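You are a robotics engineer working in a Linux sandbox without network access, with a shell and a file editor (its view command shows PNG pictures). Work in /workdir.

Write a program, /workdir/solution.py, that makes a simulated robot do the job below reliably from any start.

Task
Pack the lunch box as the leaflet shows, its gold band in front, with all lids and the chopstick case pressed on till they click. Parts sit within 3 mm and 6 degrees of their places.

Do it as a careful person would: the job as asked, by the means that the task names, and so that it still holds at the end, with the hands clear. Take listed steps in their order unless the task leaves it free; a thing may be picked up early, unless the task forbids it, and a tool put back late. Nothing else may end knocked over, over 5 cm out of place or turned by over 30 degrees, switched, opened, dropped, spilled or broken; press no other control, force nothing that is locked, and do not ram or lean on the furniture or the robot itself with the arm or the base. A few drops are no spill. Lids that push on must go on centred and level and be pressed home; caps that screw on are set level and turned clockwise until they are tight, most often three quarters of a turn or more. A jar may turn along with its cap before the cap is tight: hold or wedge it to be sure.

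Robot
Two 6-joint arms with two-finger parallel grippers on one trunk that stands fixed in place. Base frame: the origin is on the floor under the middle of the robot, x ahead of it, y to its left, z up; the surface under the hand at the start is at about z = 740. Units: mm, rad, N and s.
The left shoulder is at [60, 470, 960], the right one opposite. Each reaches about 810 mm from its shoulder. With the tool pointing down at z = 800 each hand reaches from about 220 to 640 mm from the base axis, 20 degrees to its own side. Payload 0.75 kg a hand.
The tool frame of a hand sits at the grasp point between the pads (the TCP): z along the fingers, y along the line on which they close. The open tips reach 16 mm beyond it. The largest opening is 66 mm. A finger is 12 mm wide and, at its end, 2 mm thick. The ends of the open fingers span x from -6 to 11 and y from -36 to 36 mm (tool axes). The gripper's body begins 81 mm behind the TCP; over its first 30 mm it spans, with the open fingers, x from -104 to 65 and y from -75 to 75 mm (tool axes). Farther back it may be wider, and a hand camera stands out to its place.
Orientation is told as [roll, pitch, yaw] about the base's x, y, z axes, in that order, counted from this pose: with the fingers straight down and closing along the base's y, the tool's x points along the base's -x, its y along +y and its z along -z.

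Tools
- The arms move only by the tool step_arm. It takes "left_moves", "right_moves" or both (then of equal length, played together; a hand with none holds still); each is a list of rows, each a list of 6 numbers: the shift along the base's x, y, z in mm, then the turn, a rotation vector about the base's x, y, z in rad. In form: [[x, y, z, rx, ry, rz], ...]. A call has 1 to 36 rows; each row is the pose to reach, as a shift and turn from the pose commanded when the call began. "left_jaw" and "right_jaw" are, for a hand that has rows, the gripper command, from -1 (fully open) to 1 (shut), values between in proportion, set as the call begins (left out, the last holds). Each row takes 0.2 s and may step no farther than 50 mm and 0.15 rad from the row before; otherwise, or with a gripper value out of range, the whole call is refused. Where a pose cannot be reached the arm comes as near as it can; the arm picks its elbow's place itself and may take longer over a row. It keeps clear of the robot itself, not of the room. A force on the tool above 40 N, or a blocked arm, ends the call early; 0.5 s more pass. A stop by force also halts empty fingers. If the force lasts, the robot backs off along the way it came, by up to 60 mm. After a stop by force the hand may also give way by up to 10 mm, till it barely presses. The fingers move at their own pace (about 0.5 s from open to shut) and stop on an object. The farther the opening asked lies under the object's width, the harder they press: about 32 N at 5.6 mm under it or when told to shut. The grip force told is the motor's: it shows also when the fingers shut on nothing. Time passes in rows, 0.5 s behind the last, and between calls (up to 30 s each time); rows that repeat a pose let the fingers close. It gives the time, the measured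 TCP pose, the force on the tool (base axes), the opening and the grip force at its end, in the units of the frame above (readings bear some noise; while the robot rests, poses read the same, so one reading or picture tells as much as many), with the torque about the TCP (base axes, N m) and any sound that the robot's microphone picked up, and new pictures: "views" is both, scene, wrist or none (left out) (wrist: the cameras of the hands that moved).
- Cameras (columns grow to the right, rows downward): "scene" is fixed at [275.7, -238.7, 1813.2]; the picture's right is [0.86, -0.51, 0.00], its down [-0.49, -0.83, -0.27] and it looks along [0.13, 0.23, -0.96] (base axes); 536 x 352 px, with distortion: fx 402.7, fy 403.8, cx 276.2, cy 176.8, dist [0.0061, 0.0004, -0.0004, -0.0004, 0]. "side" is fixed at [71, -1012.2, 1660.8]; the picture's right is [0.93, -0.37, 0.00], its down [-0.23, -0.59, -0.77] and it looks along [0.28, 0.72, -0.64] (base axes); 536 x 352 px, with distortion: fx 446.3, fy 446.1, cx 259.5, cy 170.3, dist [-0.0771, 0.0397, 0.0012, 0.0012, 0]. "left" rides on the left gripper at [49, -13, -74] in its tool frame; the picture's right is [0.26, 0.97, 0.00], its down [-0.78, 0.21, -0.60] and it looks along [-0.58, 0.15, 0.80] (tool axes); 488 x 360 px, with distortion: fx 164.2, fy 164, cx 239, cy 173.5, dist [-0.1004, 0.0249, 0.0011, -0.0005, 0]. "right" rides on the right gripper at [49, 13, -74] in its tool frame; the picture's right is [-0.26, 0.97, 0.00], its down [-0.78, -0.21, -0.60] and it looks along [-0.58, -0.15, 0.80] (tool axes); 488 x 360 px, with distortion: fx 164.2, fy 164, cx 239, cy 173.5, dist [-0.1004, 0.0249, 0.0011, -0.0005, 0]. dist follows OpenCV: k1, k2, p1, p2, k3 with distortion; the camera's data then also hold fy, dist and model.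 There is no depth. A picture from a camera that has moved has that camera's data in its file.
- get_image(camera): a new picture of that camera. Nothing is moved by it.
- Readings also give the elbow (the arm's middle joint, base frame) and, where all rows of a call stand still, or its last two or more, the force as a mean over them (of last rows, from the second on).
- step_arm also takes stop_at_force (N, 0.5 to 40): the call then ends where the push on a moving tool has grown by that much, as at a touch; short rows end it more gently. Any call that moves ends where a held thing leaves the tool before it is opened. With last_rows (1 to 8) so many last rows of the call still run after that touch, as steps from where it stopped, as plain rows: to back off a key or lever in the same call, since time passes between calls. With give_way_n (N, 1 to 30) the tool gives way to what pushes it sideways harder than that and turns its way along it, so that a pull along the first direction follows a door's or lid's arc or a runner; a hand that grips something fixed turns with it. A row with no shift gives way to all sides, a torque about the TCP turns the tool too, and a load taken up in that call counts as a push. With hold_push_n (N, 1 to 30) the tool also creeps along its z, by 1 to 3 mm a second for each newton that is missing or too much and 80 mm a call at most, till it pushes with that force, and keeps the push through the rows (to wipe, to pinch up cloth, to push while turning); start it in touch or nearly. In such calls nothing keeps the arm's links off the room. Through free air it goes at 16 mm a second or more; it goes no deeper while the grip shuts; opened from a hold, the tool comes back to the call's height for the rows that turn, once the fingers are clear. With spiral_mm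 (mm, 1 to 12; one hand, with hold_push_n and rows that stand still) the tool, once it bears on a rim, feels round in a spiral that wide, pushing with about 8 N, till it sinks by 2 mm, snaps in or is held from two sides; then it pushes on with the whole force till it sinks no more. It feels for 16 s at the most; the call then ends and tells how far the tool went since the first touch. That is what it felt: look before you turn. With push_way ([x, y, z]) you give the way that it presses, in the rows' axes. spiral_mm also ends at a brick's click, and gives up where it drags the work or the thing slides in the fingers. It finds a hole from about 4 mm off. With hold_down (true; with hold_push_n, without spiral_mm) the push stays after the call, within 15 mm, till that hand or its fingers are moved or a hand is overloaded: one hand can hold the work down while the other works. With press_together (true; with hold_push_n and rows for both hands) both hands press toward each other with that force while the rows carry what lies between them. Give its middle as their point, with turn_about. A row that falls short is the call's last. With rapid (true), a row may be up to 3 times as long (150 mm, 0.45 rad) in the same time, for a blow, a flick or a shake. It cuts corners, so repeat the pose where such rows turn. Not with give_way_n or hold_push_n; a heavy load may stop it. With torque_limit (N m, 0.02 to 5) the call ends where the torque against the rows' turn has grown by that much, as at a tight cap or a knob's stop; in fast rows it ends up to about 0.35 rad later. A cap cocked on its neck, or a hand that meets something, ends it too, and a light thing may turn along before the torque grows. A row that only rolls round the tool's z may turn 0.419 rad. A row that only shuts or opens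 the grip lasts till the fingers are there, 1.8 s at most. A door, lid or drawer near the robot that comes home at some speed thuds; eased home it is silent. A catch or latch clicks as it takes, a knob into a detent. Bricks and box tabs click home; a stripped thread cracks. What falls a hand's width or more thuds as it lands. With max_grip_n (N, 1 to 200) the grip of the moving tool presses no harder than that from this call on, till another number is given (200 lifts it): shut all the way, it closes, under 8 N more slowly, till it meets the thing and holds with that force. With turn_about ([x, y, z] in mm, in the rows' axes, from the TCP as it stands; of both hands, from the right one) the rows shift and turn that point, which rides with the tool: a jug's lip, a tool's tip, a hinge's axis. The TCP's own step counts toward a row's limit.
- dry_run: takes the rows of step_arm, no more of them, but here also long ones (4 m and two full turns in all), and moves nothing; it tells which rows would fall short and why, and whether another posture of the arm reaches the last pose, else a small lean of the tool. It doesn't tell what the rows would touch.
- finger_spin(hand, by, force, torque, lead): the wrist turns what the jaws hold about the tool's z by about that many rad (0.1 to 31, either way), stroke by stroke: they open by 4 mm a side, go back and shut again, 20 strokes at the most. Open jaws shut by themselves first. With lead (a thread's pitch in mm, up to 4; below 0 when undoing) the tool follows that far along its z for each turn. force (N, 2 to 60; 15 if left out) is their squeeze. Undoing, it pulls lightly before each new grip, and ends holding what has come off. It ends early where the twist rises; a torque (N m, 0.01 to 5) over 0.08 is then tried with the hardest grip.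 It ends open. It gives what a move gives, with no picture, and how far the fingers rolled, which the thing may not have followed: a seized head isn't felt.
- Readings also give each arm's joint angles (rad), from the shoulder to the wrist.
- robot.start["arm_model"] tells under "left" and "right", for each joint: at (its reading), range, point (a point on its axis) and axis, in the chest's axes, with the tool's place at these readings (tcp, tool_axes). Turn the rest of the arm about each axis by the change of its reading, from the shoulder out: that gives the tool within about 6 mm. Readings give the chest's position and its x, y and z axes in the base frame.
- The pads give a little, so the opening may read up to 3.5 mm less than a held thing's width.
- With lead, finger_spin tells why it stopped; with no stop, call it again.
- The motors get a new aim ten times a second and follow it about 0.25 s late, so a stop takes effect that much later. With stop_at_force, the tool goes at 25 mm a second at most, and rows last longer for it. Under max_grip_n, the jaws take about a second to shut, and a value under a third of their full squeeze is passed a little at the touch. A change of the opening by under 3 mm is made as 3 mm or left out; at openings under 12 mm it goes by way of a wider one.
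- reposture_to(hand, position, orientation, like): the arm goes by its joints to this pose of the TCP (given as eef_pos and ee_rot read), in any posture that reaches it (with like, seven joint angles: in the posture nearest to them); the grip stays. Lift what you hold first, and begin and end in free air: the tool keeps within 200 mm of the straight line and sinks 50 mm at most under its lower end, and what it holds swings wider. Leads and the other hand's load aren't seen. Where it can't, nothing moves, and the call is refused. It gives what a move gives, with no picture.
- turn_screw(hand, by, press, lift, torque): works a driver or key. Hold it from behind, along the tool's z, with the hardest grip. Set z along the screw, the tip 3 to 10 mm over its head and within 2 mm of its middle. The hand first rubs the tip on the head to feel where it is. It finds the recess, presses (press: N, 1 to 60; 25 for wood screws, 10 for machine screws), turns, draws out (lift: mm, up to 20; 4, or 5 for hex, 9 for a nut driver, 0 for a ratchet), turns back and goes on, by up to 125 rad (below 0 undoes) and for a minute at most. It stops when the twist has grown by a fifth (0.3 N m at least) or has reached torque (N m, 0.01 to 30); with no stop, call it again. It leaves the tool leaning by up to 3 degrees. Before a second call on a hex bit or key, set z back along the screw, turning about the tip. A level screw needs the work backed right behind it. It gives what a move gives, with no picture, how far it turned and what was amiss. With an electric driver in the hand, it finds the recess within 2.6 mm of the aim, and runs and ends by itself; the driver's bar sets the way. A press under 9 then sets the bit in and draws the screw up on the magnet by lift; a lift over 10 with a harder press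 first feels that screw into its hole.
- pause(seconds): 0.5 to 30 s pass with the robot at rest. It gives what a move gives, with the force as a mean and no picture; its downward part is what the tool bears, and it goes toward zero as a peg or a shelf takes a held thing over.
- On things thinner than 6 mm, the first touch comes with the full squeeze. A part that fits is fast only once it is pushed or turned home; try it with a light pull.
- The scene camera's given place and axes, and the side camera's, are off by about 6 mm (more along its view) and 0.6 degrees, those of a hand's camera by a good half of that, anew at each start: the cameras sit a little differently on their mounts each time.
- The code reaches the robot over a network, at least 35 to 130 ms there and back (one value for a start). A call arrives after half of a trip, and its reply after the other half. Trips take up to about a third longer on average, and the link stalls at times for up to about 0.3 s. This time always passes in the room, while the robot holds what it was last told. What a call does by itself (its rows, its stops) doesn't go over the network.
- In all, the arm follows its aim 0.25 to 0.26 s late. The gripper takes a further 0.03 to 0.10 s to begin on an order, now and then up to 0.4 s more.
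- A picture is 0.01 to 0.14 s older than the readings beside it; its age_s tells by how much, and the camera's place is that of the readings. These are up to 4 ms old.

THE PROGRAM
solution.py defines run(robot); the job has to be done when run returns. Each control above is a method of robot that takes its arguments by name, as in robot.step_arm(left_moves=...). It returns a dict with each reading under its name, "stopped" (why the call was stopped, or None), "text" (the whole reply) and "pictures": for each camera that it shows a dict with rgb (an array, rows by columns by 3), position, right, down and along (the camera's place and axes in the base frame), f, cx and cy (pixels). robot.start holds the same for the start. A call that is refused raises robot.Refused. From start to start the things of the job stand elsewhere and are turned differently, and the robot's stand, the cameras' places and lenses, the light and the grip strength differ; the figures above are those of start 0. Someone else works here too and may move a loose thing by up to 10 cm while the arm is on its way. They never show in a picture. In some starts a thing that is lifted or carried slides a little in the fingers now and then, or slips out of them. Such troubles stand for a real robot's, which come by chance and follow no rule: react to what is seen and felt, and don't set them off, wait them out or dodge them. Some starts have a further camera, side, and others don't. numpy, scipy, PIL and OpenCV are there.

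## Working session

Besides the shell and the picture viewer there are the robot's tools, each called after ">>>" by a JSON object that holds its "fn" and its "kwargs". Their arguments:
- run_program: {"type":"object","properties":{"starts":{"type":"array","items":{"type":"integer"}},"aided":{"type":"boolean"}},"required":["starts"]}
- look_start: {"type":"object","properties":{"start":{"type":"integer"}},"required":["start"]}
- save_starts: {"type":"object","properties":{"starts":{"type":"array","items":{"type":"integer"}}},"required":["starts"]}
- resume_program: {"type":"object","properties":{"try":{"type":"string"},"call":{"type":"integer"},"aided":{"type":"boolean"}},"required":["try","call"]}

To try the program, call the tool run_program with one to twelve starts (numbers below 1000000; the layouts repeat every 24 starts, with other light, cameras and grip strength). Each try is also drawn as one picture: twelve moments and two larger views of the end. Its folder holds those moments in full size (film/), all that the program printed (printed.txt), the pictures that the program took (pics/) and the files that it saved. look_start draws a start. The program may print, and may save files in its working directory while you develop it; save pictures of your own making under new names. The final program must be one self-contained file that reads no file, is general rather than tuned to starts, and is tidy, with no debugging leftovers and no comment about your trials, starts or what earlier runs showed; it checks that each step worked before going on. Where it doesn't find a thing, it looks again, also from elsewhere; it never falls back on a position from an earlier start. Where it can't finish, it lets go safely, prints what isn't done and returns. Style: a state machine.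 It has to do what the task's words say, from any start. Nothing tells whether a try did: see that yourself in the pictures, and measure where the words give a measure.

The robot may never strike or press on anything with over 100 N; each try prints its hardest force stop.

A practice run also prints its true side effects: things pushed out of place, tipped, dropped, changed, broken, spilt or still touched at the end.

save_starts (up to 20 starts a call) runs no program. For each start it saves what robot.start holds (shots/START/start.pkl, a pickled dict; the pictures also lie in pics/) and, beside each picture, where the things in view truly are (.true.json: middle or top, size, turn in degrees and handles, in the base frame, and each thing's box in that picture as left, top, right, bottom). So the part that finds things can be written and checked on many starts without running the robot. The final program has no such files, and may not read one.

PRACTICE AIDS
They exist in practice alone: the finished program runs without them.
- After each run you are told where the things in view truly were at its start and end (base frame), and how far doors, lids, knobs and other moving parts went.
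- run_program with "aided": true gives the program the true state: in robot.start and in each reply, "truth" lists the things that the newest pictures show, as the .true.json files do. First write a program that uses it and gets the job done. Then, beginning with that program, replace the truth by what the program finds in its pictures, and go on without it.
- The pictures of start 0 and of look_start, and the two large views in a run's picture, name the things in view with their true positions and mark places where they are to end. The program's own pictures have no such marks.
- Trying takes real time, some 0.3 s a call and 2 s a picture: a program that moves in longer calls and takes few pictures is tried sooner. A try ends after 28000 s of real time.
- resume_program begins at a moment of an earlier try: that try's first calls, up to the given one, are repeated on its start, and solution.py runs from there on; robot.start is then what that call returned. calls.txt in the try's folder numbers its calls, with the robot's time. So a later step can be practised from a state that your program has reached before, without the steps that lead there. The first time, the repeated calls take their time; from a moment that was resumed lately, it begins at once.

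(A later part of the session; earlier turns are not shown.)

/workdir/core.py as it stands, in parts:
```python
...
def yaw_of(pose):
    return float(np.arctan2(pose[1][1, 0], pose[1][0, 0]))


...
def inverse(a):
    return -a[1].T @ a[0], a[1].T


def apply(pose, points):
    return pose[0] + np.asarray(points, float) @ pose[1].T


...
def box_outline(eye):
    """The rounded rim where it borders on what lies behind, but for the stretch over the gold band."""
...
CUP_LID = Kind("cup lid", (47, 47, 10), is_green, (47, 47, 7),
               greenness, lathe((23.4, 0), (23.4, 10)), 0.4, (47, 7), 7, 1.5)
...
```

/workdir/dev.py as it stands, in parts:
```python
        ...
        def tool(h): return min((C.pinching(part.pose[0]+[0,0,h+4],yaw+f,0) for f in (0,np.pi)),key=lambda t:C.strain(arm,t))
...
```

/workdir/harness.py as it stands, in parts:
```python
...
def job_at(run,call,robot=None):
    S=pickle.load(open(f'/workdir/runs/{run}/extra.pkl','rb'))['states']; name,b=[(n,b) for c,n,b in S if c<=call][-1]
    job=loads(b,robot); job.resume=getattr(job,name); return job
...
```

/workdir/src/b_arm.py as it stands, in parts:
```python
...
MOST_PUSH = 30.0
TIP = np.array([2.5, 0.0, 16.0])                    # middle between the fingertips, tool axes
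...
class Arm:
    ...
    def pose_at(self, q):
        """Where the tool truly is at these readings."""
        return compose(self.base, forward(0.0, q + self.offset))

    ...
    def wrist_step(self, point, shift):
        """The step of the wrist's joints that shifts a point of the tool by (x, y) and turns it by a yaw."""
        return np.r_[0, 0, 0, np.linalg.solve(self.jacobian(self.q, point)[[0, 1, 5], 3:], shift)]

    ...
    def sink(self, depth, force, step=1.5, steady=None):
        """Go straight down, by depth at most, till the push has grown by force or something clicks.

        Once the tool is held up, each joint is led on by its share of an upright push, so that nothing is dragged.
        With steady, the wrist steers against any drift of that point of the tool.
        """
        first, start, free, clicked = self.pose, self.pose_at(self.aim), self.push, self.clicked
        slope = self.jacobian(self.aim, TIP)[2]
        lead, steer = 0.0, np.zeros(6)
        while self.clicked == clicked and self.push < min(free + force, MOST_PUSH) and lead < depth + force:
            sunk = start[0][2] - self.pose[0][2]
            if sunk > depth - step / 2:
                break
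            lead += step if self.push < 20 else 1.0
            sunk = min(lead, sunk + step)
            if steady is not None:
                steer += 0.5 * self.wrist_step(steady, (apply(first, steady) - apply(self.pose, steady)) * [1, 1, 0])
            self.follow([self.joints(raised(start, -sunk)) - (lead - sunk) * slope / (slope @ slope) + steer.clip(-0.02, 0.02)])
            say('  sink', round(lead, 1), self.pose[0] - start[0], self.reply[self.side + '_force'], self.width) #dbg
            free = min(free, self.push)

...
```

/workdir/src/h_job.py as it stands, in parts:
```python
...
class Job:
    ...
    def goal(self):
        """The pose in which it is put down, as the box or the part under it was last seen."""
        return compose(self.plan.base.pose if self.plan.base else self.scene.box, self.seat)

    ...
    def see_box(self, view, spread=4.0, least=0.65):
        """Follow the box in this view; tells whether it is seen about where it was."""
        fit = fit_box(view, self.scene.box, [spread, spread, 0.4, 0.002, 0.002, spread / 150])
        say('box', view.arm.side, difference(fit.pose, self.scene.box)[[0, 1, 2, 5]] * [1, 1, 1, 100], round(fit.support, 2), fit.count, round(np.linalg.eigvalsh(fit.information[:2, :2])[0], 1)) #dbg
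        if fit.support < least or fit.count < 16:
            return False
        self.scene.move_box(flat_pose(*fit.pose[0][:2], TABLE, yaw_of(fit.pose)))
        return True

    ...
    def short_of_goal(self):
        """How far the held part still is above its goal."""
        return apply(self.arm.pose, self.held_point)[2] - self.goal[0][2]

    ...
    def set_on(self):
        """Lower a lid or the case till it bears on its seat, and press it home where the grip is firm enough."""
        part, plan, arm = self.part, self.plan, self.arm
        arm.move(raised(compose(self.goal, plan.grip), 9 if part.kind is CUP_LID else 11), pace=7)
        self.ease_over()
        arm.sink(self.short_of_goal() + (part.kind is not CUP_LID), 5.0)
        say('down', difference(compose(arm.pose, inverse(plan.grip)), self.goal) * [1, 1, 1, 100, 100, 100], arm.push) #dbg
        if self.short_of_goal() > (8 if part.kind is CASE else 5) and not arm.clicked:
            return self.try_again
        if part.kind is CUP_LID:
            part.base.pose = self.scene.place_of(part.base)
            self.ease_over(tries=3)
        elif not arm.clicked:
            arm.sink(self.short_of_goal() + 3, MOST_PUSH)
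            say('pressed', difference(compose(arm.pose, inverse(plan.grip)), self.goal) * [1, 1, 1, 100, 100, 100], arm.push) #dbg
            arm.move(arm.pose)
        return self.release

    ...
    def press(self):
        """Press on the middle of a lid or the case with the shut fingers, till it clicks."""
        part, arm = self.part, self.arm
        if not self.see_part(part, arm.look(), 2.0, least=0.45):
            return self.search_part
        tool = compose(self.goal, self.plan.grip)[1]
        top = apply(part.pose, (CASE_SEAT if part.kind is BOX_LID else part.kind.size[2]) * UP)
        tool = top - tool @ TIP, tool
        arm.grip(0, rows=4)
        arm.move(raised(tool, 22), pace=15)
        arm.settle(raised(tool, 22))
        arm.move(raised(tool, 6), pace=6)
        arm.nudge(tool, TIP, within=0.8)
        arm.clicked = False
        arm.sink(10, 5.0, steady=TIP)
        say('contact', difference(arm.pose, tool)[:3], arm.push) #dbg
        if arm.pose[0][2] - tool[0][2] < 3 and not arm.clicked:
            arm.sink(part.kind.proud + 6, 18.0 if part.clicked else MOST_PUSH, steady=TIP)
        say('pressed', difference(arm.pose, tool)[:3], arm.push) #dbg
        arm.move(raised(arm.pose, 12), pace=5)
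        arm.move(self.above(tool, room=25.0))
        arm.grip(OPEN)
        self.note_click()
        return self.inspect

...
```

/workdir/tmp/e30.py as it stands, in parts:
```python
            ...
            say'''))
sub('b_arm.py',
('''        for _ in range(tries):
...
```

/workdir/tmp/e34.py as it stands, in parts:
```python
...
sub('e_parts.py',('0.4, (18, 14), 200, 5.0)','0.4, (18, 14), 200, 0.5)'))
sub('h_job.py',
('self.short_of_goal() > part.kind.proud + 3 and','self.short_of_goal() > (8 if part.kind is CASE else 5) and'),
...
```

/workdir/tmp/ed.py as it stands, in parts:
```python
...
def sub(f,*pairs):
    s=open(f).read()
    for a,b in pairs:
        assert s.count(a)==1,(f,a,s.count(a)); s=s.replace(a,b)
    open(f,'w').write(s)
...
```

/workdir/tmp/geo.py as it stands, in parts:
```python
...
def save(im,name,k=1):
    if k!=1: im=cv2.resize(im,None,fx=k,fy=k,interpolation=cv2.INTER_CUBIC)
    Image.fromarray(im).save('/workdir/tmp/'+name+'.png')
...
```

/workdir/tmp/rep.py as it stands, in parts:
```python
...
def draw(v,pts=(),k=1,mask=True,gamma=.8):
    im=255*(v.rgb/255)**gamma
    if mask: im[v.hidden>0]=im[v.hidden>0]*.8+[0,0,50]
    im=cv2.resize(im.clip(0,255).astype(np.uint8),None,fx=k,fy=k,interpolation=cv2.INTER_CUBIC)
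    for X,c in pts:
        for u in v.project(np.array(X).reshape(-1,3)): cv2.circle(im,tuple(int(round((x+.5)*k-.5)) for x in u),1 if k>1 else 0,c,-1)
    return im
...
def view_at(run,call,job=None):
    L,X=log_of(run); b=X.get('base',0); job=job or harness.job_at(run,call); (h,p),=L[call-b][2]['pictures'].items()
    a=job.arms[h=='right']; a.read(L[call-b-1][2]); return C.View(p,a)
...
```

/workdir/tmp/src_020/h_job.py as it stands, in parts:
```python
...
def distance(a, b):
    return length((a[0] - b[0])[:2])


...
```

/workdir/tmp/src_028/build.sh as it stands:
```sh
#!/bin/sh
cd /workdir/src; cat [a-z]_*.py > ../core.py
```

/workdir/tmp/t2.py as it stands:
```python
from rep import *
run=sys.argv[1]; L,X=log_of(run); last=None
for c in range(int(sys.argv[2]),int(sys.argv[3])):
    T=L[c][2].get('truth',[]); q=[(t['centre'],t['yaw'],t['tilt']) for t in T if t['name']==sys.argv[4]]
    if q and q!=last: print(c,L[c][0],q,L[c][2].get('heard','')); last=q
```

```bash
cd /workdir; w(){ awk -F'[][ ]' -v a=$2 -v b=$3 '$2>=a && $2<=b' runs/$1/dbg.txt | grep -v "fits\|short \(True\|False\)\|skin" | cut -c1-140; }; w 033_start22 1120 1460 | awk '/sink/{n++; if(n%6)next}1' | grep -v nudge
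```

```text
[1125 1870s]   sink 10.5 [ 0.4  0.5 -5.4] [-0.3, -2.4, 4.3] 27.5
[1127 1872s] down [-1.  -2.   3.5 -1.   0.9  0.8] 9.0
[1131 1876s]   sink 6.0 [2.3 2.2 5.6] [-2.5, -3.8, 9.4] 27.5
[1137 1882s]   sink 15.0 [2.1 2.2 5.1] [-1.9, -3.4, 17.6] 27.5
[1143 1888s]   sink 22.0 [2.2 2.  4.9] [-4.5, -5.9, 21.5] 27.5
[1146 1891s] pressed [-1.2 -1.7  2.3 -1.3  0.9  0.4] 30.4
[1147 1892s] STATE release box lid
[1151 1899s] STATE press box lid
[1153 1900s] part box lid right [-0.9 -2.7  0.4 -0.5] 0.93 67
[1161 1911s]   sink 4.5 [-0.3  1.  -2.3] [-0.1, -2.4, 2.5] 27.5
[1163 1913s] contact [-0.9 -0.7  2.8] 5.3
[1167 1917s]   sink 6.0 [0.2 0.  4.2] [0.8, 0.2, 12.4] 27.5
[1173 1923s]   sink 15.0 [0.2 0.1 4. ] [4.7, 4.4, 18.9] 27.5
[1179 1929s]   sink 22.5 [ 0.  -0.1  3.9] [-3.3, -4.7, 21.6] 27.5
[1185 1934s]   sink 28.5 [-0.3 -0.2  3.7] [4.3, 4.1, 30.5] 27.5
[1185 1934s] pressed [-1.1 -0.7  2.2] 30.5
[1188 1940s] STATE inspect box lid
[1190 1942s] part box lid right [-0.4  3.2 -0.5  0.6] 1.0 72
[1190 1942s] PLACED box lid [-0.3 -1.4  2. ] 180.0 False is not clicked home
[1190 1942s] STATE next_step box lid
[1190 1942s] STATE approach box lid
[1190 1942s] plan right 0.6 [ 0.  0. 22.] 0.0 True
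[1193 1946s] part box lid right [ 0.5 -0.5 -0.4 -0.2] 0.97 61
[1196 1950s] part box lid right [-0.7  0.5 -0.6  0.2] 1.0 72
[1196 1950s] STATE take box lid
[1199 1953s] part box lid right [ 0.   0.2 -0.3  0.1] 1.0 72
[1206 1965s] gripped 27.5 31.2 [-0.7 -0.7 -1.5  0.  -0.4 -0.4]
[1208 1968s] STATE carry box lid
[1211 1971s] held [-0.3 -0.1 -0.7 -0.1  0.1  0.1] (0.95, 41) 27.5
[1211 1971s] box right [-1.3  0.2 -0.  -0.3] 0.53 29 0.0
[1215 1977s] held [ 0.1 -0.  -0.1 -0.  -0.3  0.1] (0.98, 42) 27.5
[1215 1977s] box right [-0.1  0.1  0.  -0. ] 0.46 26 0.7
[1220 1987s] over [-0.2  0.3  0.7  0.1  0.1 -0.4]
[1220 1987s] STATE set_on box lid
[1229 1997s] down [ 0.3  0.5  2.8  0.3 -0.2  0.1] 1.7
[1230 1998s]   sink 1.5 [-1.  -1.6 -1.1] [-1.0, -2.8, 1.0] 27.5
[1236 2003s]   sink 10.5 [-0.6 -1.5 -2.6] [-2.3, -4.9, 11.3] 27.5
[1242 2009s]   sink 19.5 [-0.8 -1.  -3. ] [2.5, 1.4, 19.7] 27.5
[1245 2012s] KEY heard snap
[1245 2012s] pressed [ 0.4  0.7 -0.2  0.7 -0.5  0. ] 23.4
[1246 2014s] STATE release box lid
[1250 2020s] STATE inspect box lid
[1252 2021s] part box lid right [ 0.4  0.4 -0.4  0. ] 0.99 71
[1252 2021s] PLACED box lid [0. 0. 0.] 180.0 True None
[1252 2021s] STATE next_step box lid
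[1252 2021s] STATE approach chopstick case
[1252 2021s] plan right 1.1 [ 0.  0. 14.] 0.0 True
[1255 2028s] part chopstick case right [-0.5  0.9 -0.4 -0.5] 1.0 163
[1258 2034s] part chopstick case right [-0.2 -0.8 -0.7  0.1] 0.99 155
[1258 2034s] STATE take chopstick case
[1261 2037s] part chopstick case right [ 0.2  0.2 -0.8  0.1] 1.0 134
[1266 2047s] gripped 16.8 30.6 [-0.5  0.4  0.2  0.1  0.4  0.4]
[1268 2051s] STATE carry chopstick case
[1272 2061s] held [ 0.5 -0.4 -1.4  0.  -0.6 -0.1] (1.0, 78) 16.8
[1272 2061s] part box lid right [0.2 0.2 0.1 0.2] 1.0 68
[1276 2067s] held [ 0.3 -0.1  0.3  0.  -0.4 -0. ] (0.99, 77) 16.8
[1276 2067s] part box lid right [-0.4  0.2  0.  -0.1] 1.0 19
[1280 2076s] over [-0.7  0.1 -0.3 -0.   0.  -0.1]
[1280 2076s] STATE set_on chopstick case
[1290 2086s]   sink 4.5 [-3.1  0.8 -4. ] [-1.4, -0.8, 3.2] 16.8
[1294 2090s] down [-0.4  2.2  3.   0.4 -1.1 -0.2] 5.7
[1296 2092s]   sink 3.0 [-2.8  1.9  2. ] [-1.7, -2.5, 9.5] 16.8
[1302 2098s]   sink 12.0 [-2.4  2.1  1.8] [-1.1, -0.8, 18.4] 16.8
[1308 2104s]   sink 19.5 [-2.2  2.2  1.7] [1.1, 0.1, 24.1] 16.8
[1314 2109s]   sink 25.5 [-2.2  2.2  1.4] [-0.9, -0.9, 26.8] 16.8
[1320 2115s]   sink 31.5 [-2.6  2.3  0. ] [3.4, 3.9, 31.1] 16.8
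[1320 2115s] pressed [ 0.1  3.   0.5  0.9 -1.3 -0.3] 31.1
[1321 2117s] STATE release chopstick case
[1325 2123s] STATE press chopstick case
[1327 2124s] part chopstick case right [ 0.   4.1  1.3 -0.5] 1.0 131
[1339 2143s] contact [-0.7  0.3  1.2] 6.3
[1341 2145s]   sink 3.0 [-0.5  1.3  1. ] [-6.9, -7.7, 9.4] 0.0
[1347 2151s]   sink 12.0 [-0.5  1.6  0.9] [-4.2, -5.6, 14.7] 0.0
[1353 2156s]   sink 20.5 [-0.6  1.4  0.8] [0.9, 0.7, 20.6] 0.0
[1359 2162s]   sink 26.5 [-0.9  1.2  0.5] [-3.2, -2.2, 22.5] 0.0
[1362 2165s] pressed [-0.9  0.2  0.3] 31.2
[1365 2171s] STATE inspect chopstick case
[1368 2177s] part box lid right [ 0.3 -1.6 -0.2  0. ] 1.0 60
[1368 2177s] part chopstick case right [0.1 0.7 0.7 0.3] 1.0 163
[1368 2177s] PLACED chopstick case [4.8 0.5 0.5] 179.9 False is not clicked home
[1368 2177s] STATE next_step chopstick case
[1368 2177s] STATE approach chopstick case
[1368 2177s] plan right 2.2 [ 0.  0. 14.] 0.0 True
[1371 2182s] part chopstick case right [-0.3  0.1  0.5  0.1] 0.97 107
[1374 2186s] part chopstick case right [-0.3  0.9  0.9 -0.2] 1.0 131
[1374 2186s] STATE take chopstick case
[1377 2189s] part chopstick case right [ 0.1  0.5  0.8 -0. ] 1.0 131
[1381 2197s] gripped 16.8 30.2 [ 0.2  0.1  1.3 -0.   0.2  0. ]
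[1381 2197s] STATE shift chopstick case
[1381 2197s] STATE set_on chopstick case
[1385 2201s] down [-1.2 -1.7  8.2 -0.8  0.6  0.5] 1.7
[1385 2201s] STATE try_again chopstick case
[1386 2203s] STATE search_goal chopstick case
[1390 2213s] part box lid left [-1.7 -0.5 -0.1  5.4] 0.59 43
[1390 2213s] STATE carry chopstick case
[1390 2213s] STATE put_back chopstick case
[1398 2234s]   sink 1.5 [-0.8  0.  -1.4] [1.0, 1.3, 3.4] 16.8
[1404 2240s]   sink 10.5 [ -0.1  -1.  -10.2] [0.7, -1.5, 2.1] 16.8
[1409 2247s] STATE next_step chopstick case
[1409 2247s] STATE approach chopstick case
[1409 2247s] plan right 2.2 [ 0.  0. 14.] 0.0 True
[1412 2251s] part chopstick case right [0.3 0.  0.6 0.3] 0.95 105
[1415 2255s] part chopstick case right [-0.4 -1.1  0.8 -0.2] 1.0 130
[1415 2255s] STATE take chopstick case
[1418 2258s] part chopstick case right [-0.1 -0.5  0.9  0. ] 1.0 131
[1424 2268s] gripped 16.8 30.5 [ 0.1  0.  -1.1 -0.3 -0.5  0. ]
[1424 2268s] STATE shift chopstick case
[1424 2268s] STATE set_on chopstick case
[1431 2275s] down [-0.4  0.2  4.1  0.1  0.4  0.1] 2.8
[1433 2277s]   sink 3.0 [ 0.2  0.4 -4.3] [-0.3, -0.2, 3.3] 16.8
[1439 2283s]   sink 12.0 [ 0.3  0.5 -5.4] [2.5, 3.3, 14.3] 16.8
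[1445 2289s]   sink 21.0 [ 0.1  2.4 -5.4] [-1.6, -0.6, 16.3] 16.8
[1447 2291s] KEY heard snap
[1447 2291s] pressed [ 0.2  3.7 -0.   1.1 -0.2  0.5] 21.5
[1448 2292s] STATE release chopstick case
[1452 2299s] STATE inspect chopstick case
[1455 2305s] part box lid right [-0.   0.1 -0.2 -0.3] 0.97 58
[1455 2305s] part chopstick case right [0.1 1.9 0.8 0.4] 1.0 163
[1455 2305s] PLACED chopstick case [0.3 0.1 0. ] 179.7 True None
[1455 2305s] STATE next_step chopstick case
[1455 2305s] STATE finish 
```

```bash
cd /workdir; w(){ awk -F'[][ ]' -v a=$2 -v b=$3 '$2>=a && $2<=b' runs/$1/dbg.txt | grep -v "fits\|short \(True\|False\)\|skin\|nudge\|sink" | cut -c1-170; }; w 033_start24 130 200; echo; w 033_start24 545 560; echo; w 033_start24 685 712; echo;  w 033_start24 808 820; echo; w 033_start23 1130 1140
```

```text
[131 281s] over [ 0.5  0.4  1.4  0.4 -0.2 -0.4]
[131 281s] STATE set_down kimchi cup
[132 284s] STATE ease_in kimchi cup
[132 284s] down [-0.3  0.   1.4  0.   0.  -0.5] 2.5
[136 291s] STATE inspect kimchi cup
[138 292s] part kimchi cup right [ 0.2 -0.1  0.4 -0. ] 0.4 19
[138 292s] STATE search_part kimchi cup
[141 296s] cand kimchi cup 0.88 [ 555.5 -376.5  751. ] [(0.56, 28)]
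[141 296s] STATE next_step kimchi cup
[141 296s] STATE clear_way kimchi cup
[141 296s] STATE approach kimchi cup
[141 296s] plan right 4.1 [ 0.  0. 21.] 20.0 False
[144 302s] part kimchi cup right [0.6 0.4 0.1 0. ] 0.91 43
[144 302s] part rice roll right [ 0.1  1.1  0.2 -0. ] 0.84 38
[144 302s] part rice roll right [0.3 1.  0.2 0. ] 0.93 40
[147 306s] part kimchi cup right [0. 0. 0. 0.] 0.0 0
[147 306s] STATE search_part kimchi cup
[151 315s] cand kimchi cup 0.92 [335.4  56.  740. ] [(0.57, 28)]
[151 315s] STATE next_step kimchi cup
[151 315s] STATE clear_way kimchi cup
[151 315s] STATE approach kimchi cup
[151 315s] plan right 1.5 [ 0.  0. 21.] 5.0 False
[155 324s] part kimchi cup right [ 0.6  2.7  0.1 -0. ] 0.84 41
[155 324s] part rice roll right [-0.5 -0.1  0.2 -0. ] 0.96 43
[155 324s] part cup lid right [ 0.1 -0.2 -0.1 -0. ] 1.0 31
[158 328s] part kimchi cup right [ 0.4 -0.3  0.5  0. ] 0.94 45
[158 328s] STATE take kimchi cup
[161 330s] part kimchi cup right [-0.5 -0.2  0.7 -0. ] 0.98 45
[165 340s] gripped 38.7 3.3 [-1.7 -2.3 -3.1 -1.3  0.4  0.4]
[167 344s] STATE carry kimchi cup
[170 350s] held [0. 0. 0. 0. 0. 0.] (0.24, 8) 38.7
[170 350s] part box lid right [ 0.5 -1.  -0.2 -0.1] 1.0 50
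[174 357s] held [0. 0. 0. 0. 0. 0.] (0.3, 9) 38.7
[174 357s] part box lid right [0. 0. 0. 0.] 0.0 0
[179 368s] over [-0.5 -0.2  0.1  0.3  0.1  0.3]
[179 368s] STATE set_down kimchi cup
[180 371s] STATE ease_in kimchi cup
[180 371s] down [0.1 1.  1.2 0.1 0.3 0.1] 2.7
[184 378s] STATE inspect kimchi cup
[186 379s] part kimchi cup right [0.7 2.2 0.3 0. ] 0.49 23
[186 379s] STATE search_part kimchi cup
[189 382s] cand kimchi cup 0.9 [ 555.3 -317.4  751. ] [(0.68, 34)]
[189 382s] STATE next_step kimchi cup
[189 382s] STATE clear_way kimchi cup
[189 382s] STATE approach cup lid
[189 382s] plan right 2.6 [0. 0. 7.] 0.0 False
[192 388s] part cup lid right [-0.   0.  -0.2 -0. ] 1.0 48
[195 392s] part cup lid right [ 0.  -0.1 -0.2  0. ] 1.0 37
[195 392s] STATE take cup lid
[198 395s] part cup lid right [ 0.3 -0.   0.1  0. ] 1.0 36

[547 992s] gripped 37.8 4.2 [-0.3 -0.7 -4.3 -0.5 -0.7  0.3]
[549 996s] STATE carry chicken bite
[552 1000s] box right [-0.7 12.   0.2  0.5] 0.64 16 1.1
[552 1000s] STATE search_goal chicken bite
[556 1010s] box left [-0.6  0.8 -0.5 -0. ] 0.97 94 27.6
[556 1010s] STATE carry chicken bite
[560 1020s] box right [-0.6  8.9  0.2  0.3] 0.48 16 0.7

[685 1236s] STOPPED stopped in row 13 (left hand): the held thing left the tool; the commanded pose is now the measured one
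[685 1236s] STATE recover rice roll
[692 1250s] box right [-0.3 -0.2 -0.7  0.1] 0.96 90 28.4
[692 1250s] STATE search_part rice roll
[695 1253s] box right [ 0.3 -0.1 -0.7  0.1] 0.94 91 29.7
[699 1261s] cand rice roll 0.62 [416.4 124.5 740. ] [(0.06, 3)]
[699 1261s] cand rice roll 0.6 [335.4 133.5 740. ] [(0.23, 12)]
[699 1261s] cand rice roll 0.6 [359.4  73.5 744. ] [(1.0, 52)]
[699 1261s] STATE next_step rice roll
[699 1261s] STATE approach rice roll
[699 1261s] plan left 4.3 [ 0.  0. 18.] 0.0 True
[702 1266s] box left [-0.4  0.8 -0.4 -0.5] 0.94 75 8.1
[702 1266s] part rice roll left [-0.5 -1.6  0.2  0. ] 1.0 51
[702 1266s] STATE search_part rice roll
[706 1277s] box right [ 0.6 -0.5 -0.6  0.3] 0.97 88 28.9
[710 1285s] cand rice roll 0.62 [418.9 122.7 740. ] [(0.1, 5)]
[710 1285s] cand rice roll 0.61 [358.9  71.7 744. ] [(1.0, 52)]
[710 1285s] STATE next_step rice roll
[710 1285s] STATE approach rice roll
[710 1285s] plan left 6.8 [ 0.  0. 18.] 0.0 True

[811 1448s] part kimchi cup right [ 1.2  0.6  0.3 -0. ] 0.96 46
[811 1448s] part kimchi cup right [ 0.9  0.9  0.  -0. ] 0.96 45
[811 1448s] part cup lid right [ 1.2 -0.2 -0.   0. ] 0.92 22
[814 1452s] part kimchi cup right [-1.2 -0.6  0.3  0. ] 0.29 14
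[814 1452s] STATE search_part kimchi cup
[817 1455s] cand kimchi cup 0.89 [ 556.4 -376.4  751. ] [(0.8, 40)]
[817 1455s] STATE next_step kimchi cup
[817 1455s] STATE approach kimchi cup
[817 1455s] plan right 0.7 [ 0.  0. 21.] 0.0 True
[820 1459s] part kimchi cup right [-0.4 -0.3  0.1  0. ] 0.91 42
[820 1459s] part kimchi cup right [-0.2 -0.4 -0.  -0. ] 0.87 39
[820 1459s] part cup lid right [-0.1 -0.3 -0.   0. ] 0.92 22

[1132 1893s] part chopstick case right [-0.6  0.6 -0.2  0. ] 1.0 150
[1132 1893s] STATE take chopstick case
[1135 1896s] part chopstick case right [0. 0. 0. 0.] 0.0 0
[1135 1896s] STATE search_part chopstick case
[1138 1902s] cand chopstick case 0.95 [ 325.3 -331.5  740. ] [(0.99, 88)]
[1138 1902s] STATE next_step chopstick case
[1138 1902s] STATE approach chopstick case
[1138 1902s] plan right 1.8 [ 0.  0. 14.] 0.0 True
```

```bash
cd /workdir; w(){ awk -F'[][ ]' -v a=$2 -v b=$3 '$2>=a && $2<=b' runs/$1/dbg.txt | grep -v "fits\|short \(True\|False\)\|nudge\|sink" | cut -c1-170; }; w 033_start21 570 604; cd tmp; python t2.py 033_start21 575 603 'chicken bite' | cut -c1-150 | tail -22
```

```text
[573 992s] gripped 38.8 4.1 [-0.5  0.6 -3.8  0.1 -0.1 -0. ]
[575 995s] STATE carry chicken bite
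[578 1001s]   skin chicken bite [ 4.4 -1.6 -2.3  2.2  1.2] 0.39
[578 1001s]   skin chicken bite [ 3.  -1.3 -4.2  1.3  0.8] 0.49
[578 1001s] held [ 3.  -1.3  1.3  0.  -0.  -7.3] skin 38.8
[578 1001s] box right [-1.   0.1  0.2 -0.1] 0.95 19 0.0
[582 1007s]   skin chicken bite [0.3 0.3 1.1 0.4 0.4] 0.42
[582 1007s]   skin chicken bite [2.8 0.1 0.3 1.4 1. ] 0.52
[582 1007s] held [ 2.8  0.1  1.4 -0.   0.   0.5] skin 38.8
[582 1007s] box right [ 1.3 -0.   0.1 -1.5] 0.73 22 1.0
[587 1017s] over [ 2.1  1.3  1.5  0.2 -0.4  0.2]
[587 1017s] STATE set_down chicken bite
[588 1021s] STATE ease_in chicken bite
[594 1028s] down [-0.7  2.   4.5 -2.6 -2.6  0.4] 14.1
[598 1039s] STATE inspect chicken bite
[603 1047s] box right [-0.2 -5.2 -0.  -0.1] 0.92 69 3.0
[603 1047s] part chicken bite right [-0.   8.   0.1  0. ] 0.42 23
[603 1047s]   skin chicken bite [-6.9 -2.3 10.9 -0.1  0. ] 0.23
[603 1047s]   skin chicken bite [-2.6 -1.   5.9 -0.   0. ] 0.27
[603 1047s] box right [-0.  -0.7  1.6  0.6] 0.93 63 34.2
[603 1047s] part chicken bite right [-0.5 10.2 -0.1  0. ] 1.0 55
[603 1047s] spots chicken bite [-10.1  -1.7]
[603 1047s] PLACED chicken bite [-10.1  -1.7   0. ] 0.2 False is 10.3 mm and 0 degrees off its place
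[603 1047s] STATE next_step chicken bite
[603 1047s] STATE approach chicken bite
[603 1047s] plan right 3.0 [ 0.   0.  15.5] 0.0 True
575 step_arm [([294.0, 148.0, 817.0], -98.0, 0), ([375.0, 139.0, 760.0], -97.0, 0)] 
576 step_arm [([339.0, -173.0, 856.0], -98.0, 1), ([375.0, 139.0, 760.0], -97.0, 0)] 
579 step_arm [([339.0, -171.0, 817.0], -94.0, 0), ([375.0, 139.0, 760.0], -97.0, 0)] 
580 step_arm [([339.0, -171.0, 819.0], -94.0, 1), ([375.0, 139.0, 760.0], -97.0, 0)] 
581 pause [([339.0, -171.0, 819.0], -94.0, 0), ([375.0, 139.0, 760.0], -97.0, 0)] 
582 get_image [([339.0, -171.0, 818.0], -94.0, 0), ([375.0, 139.0, 760.0], -97.0, 0)] 
583 step_arm [([337.0, -169.0, 814.0], -95.0, 0), ([375.0, 139.0, 760.0], -97.0, 0)] 
584 step_arm [([335.0, -169.0, 815.0], -95.0, 0), ([375.0, 139.0, 760.0], -97.0, 0)] 
585 step_arm [([337.0, -169.0, 812.0], -95.0, 0), ([375.0, 139.0, 760.0], -97.0, 0)] 
586 step_arm [([334.0, -171.0, 815.0], -95.0, 0), ([375.0, 139.0, 760.0], -97.0, 0)] 
587 step_arm [([339.0, -169.0, 816.0], -95.0, 0), ([375.0, 139.0, 760.0], -97.0, 0)] 
588 step_arm [([333.0, -167.0, 764.0], -95.0, 0), ([375.0, 139.0, 760.0], -97.0, 0)] 
589 step_arm [([333.0, -167.0, 763.0], -95.0, 0), ([375.0, 139.0, 760.0], -97.0, 0)] 
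590 step_arm [([334.0, -167.0, 763.0], -95.0, 1), ([375.0, 139.0, 760.0], -97.0, 0)] 
591 step_arm [([334.0, -168.0, 763.0], -95.0, 1), ([375.0, 139.0, 760.0], -97.0, 0)] 
592 step_arm [([334.0, -168.0, 762.0], -95.0, 1), ([375.0, 139.0, 760.0], -97.0, 0)] 
593 step_arm [([335.0, -168.0, 762.0], -95.0, 2), ([375.0, 139.0, 760.0], -97.0, 0)] 
595 step_arm [([336.0, -168.0, 761.0], -97.0, 3), ([375.0, 139.0, 760.0], -97.0, 0)] 
596 step_arm [([335.0, -174.0, 760.0], -97.0, 0), ([375.0, 139.0, 760.0], -97.0, 0)] 
```

```bash
cd /workdir; w(){ awk -F'[][ ]' -v a=$2 -v b=$3 '$2>=a && $2<=b' runs/$1/dbg.txt | grep -v "fits\|short \(True\|False\)" | cut -c1-170; }; w 033_start21 545 573; w 033_start21 588 594;  cd tmp; python t2.py 033_start21 400 660 'lunch box' | cut -c1-150 | tail; cat > q.py <<'P'
from rep import *
run='033_start21'
ims=[]
for call in (566,578,582):
    job=harness.job_at(run,call); v=view_at(run,call,job); b=job.scene.box
    print(call,b[0],np.degrees(C.yaw_of(b)),v.tool[0],v.tool[1][:,0])
    im=draw(v,[(C.apply(b,C.box_outline(C.apply(C.inverse(b),v.camera[0]))[:,0]),(0,255,0))],mask=False); ims.append(im)
save(np.hstack(ims),'a')
P
python q.py
```

```text
[545 947s] STATE ease_in croquette
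[545 947s]   nudge [-0.5 -0.2 -0.6] 4.6 2.9
[545 947s] down [0.5 0.2 4.6 0.3 0.  0.6] 2.9
[549 954s] STATE inspect croquette
[554 961s] box left [ 0.8 -0.   0.  -0.5] 0.93 65 6.5
[554 961s] part croquette left [-1.3 -0.5  0.1  0. ] 0.72 38
[554 961s]   skin croquette [ 0.1 -1.2  1.1 -0.   0. ] 0.89
[554 961s] box left [-0.4  0.2  0.3  0.2] 0.97 69 31.7
[554 961s] part croquette left [ 0.  -0.8 -0.  -0. ] 0.98 55
[554 961s] spots croquette [ 0.1 -1.2] [ 0.9 -1.1]
[554 961s] PLACED croquette [ 0.5 -1.1  0. ] 1.5 False None
[554 961s] STATE next_step croquette
[554 961s] STATE approach chicken bite
[554 961s] plan right 15.9 [ 0.   0.  15.5] 25.0 True
[558 970s] part chicken bite right [-2.5 -0.3 -0.   0. ] 1.0 55
[558 970s] part chicken bite right [-2.4 -0.7 -0.   0. ] 1.0 55
[558 970s] part rice roll right [-2.6 -0.  -0.1 -0. ] 1.0 49
[558 970s] part rice roll right [-2.1  1.5 -0.2  0. ] 1.0 51
[561 974s] part chicken bite right [-0.5 -1.5 -0.2 -0. ] 0.78 42
[564 977s] part chicken bite right [ 0.7  1.  -0.1  0. ] 0.85 47
[564 977s]   skin chicken bite [-0.5  0.1  0.3 -0.   0. ] 0.82
[564 977s] STATE take chicken bite
[567 980s] part chicken bite right [-0.4 -1.  -0.3 -0. ] 0.67 36
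[567 980s]   skin chicken bite [ 0.5 -0.2 -0.3  0.  -0. ] 0.77
[571 988s]   nudge [ 1.5  1.1 -0.2] -3.0 3.0
[572 989s]   nudge [ 0.5 -0.7  0. ] -3.2 1.0
[573 992s] gripped 38.8 4.1 [-0.5  0.6 -3.8  0.1 -0.1 -0. ]
[588 1021s] STATE ease_in chicken bite
[588 1021s]   nudge [ 3.5 -2.8 -1.3] 6.5 11.3
[589 1022s]   nudge [ 2.9 -2.8 -0.8] 6.1 14.5
[590 1023s]   nudge [ 2.6 -2.9 -0.6] 6.0 13.0
[591 1024s]   nudge [ 2.  -2.6 -0.4] 5.5 14.3
[592 1025s]   nudge [ 1.8 -2.4 -0.6] 5.4 13.4
[593 1026s]   nudge [ 1.6 -2.4 -0.5] 5.3 15.1
[594 1028s]   nudge [ 0.7 -2.  -0.4] 4.5 14.1
[594 1028s] down [-0.7  2.   4.5 -2.6 -2.6  0.4] 14.1
400 step_arm [([302.0, -93.0, 767.0], -96.0, 0)] 
409 step_arm [([301.0, -93.0, 767.0], -96.0, 0)] 
469 step_arm [([302.0, -93.0, 767.0], -96.0, 0)] 
546 step_arm [([303.0, -93.0, 767.0], -97.0, 0)] 
595 step_arm [([304.0, -93.0, 767.0], -96.0, 0)] 
596 step_arm [([303.0, -99.0, 767.0], -97.0, 0)] Traceback (most recent call last):
  File "/workdir/tmp/q.py", line 5, in <module>
    job=harness.job_at(run,call); v=view_at(run,call,job); b=job.scene.box
                                    ~~~~~~~^^^^^^^^^^^^^^
  File "/workdir/tmp/rep.py", line 43, in view_at
    L,X=log_of(run); b=X.get('base',0); job=job or harness.job_at(run,call); (h,p),=L[call-b][2]['pictures'].items()
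                                                                             ^^^^^^
ValueError: not enough values to unpack (expected 1, got 0)
```

View /workdir/tmp/a.png

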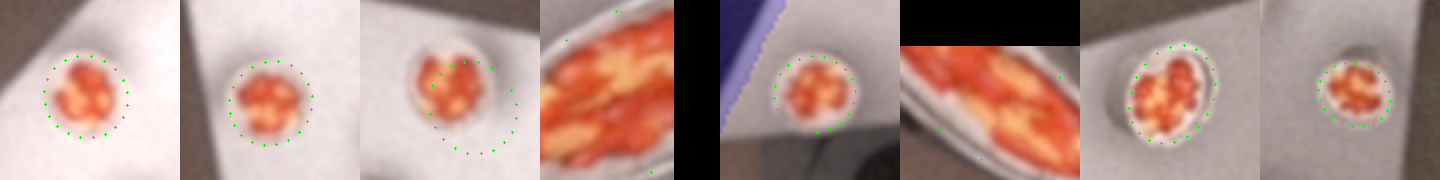

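```bash
cd /workdir/tmp; python - <<'P'
from ed import *
sub('b_arm.py',
('''        With steady, the wrist steers against any drift of that point of the tool.
        """
        first, start, free, clicked = self.pose, self.pose_at(self.aim), self.push, self.clicked
''','''        steady is a point of the tool and a spot; the wrist then steers to keep the one over the other.
        """
        start, free, clicked = self.pose_at(self.aim), self.push, self.clicked
'''),
('self.push < min(free + force, MOST_PUSH)','self.push < min(max(free, 1.5) + force, MOST_PUSH)'),
('''                steer += 0.5 * self.wrist_step(steady, (apply(first, steady) - apply(self.pose, steady)) * [1, 1, 0])
''','''                steer += 0.5 * self.wrist_step(steady[0], (steady[1] - apply(self.pose, steady[0])) * [1, 1, 0])
                steer = steer.clip(-0.02, 0.02)
'''),
(' + steer.clip(-0.02, 0.02)])',' + steer])'))
sub('h_job.py',
('arm.sink(10, 5.0, steady=TIP)','arm.sink(10, 5.0, steady=(TIP, top))'),
('MOST_PUSH, steady=TIP)','MOST_PUSH, steady=(TIP, top))'),
('''        arm.sink(self.short_of_goal() + (part.kind is not CUP_LID), 5.0)
''','''        steady = self.held_point, self.goal[0]
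        arm.sink(self.short_of_goal() + (part.kind is not CUP_LID), 5.0, steady=steady)
'''),
('arm.sink(self.short_of_goal() + 3, MOST_PUSH)','arm.sink(self.short_of_goal() + 4, MOST_PUSH, steady=steady)'),
('''        if fit.support < least or fit.count < 16:
''','''        if fit.support < least or fit.count < 16 or distance(fit.pose, self.scene.box) > 2 * spread + 3:
'''))
P
cd ..; sh src/build.sh
```

```text
(no output)
```

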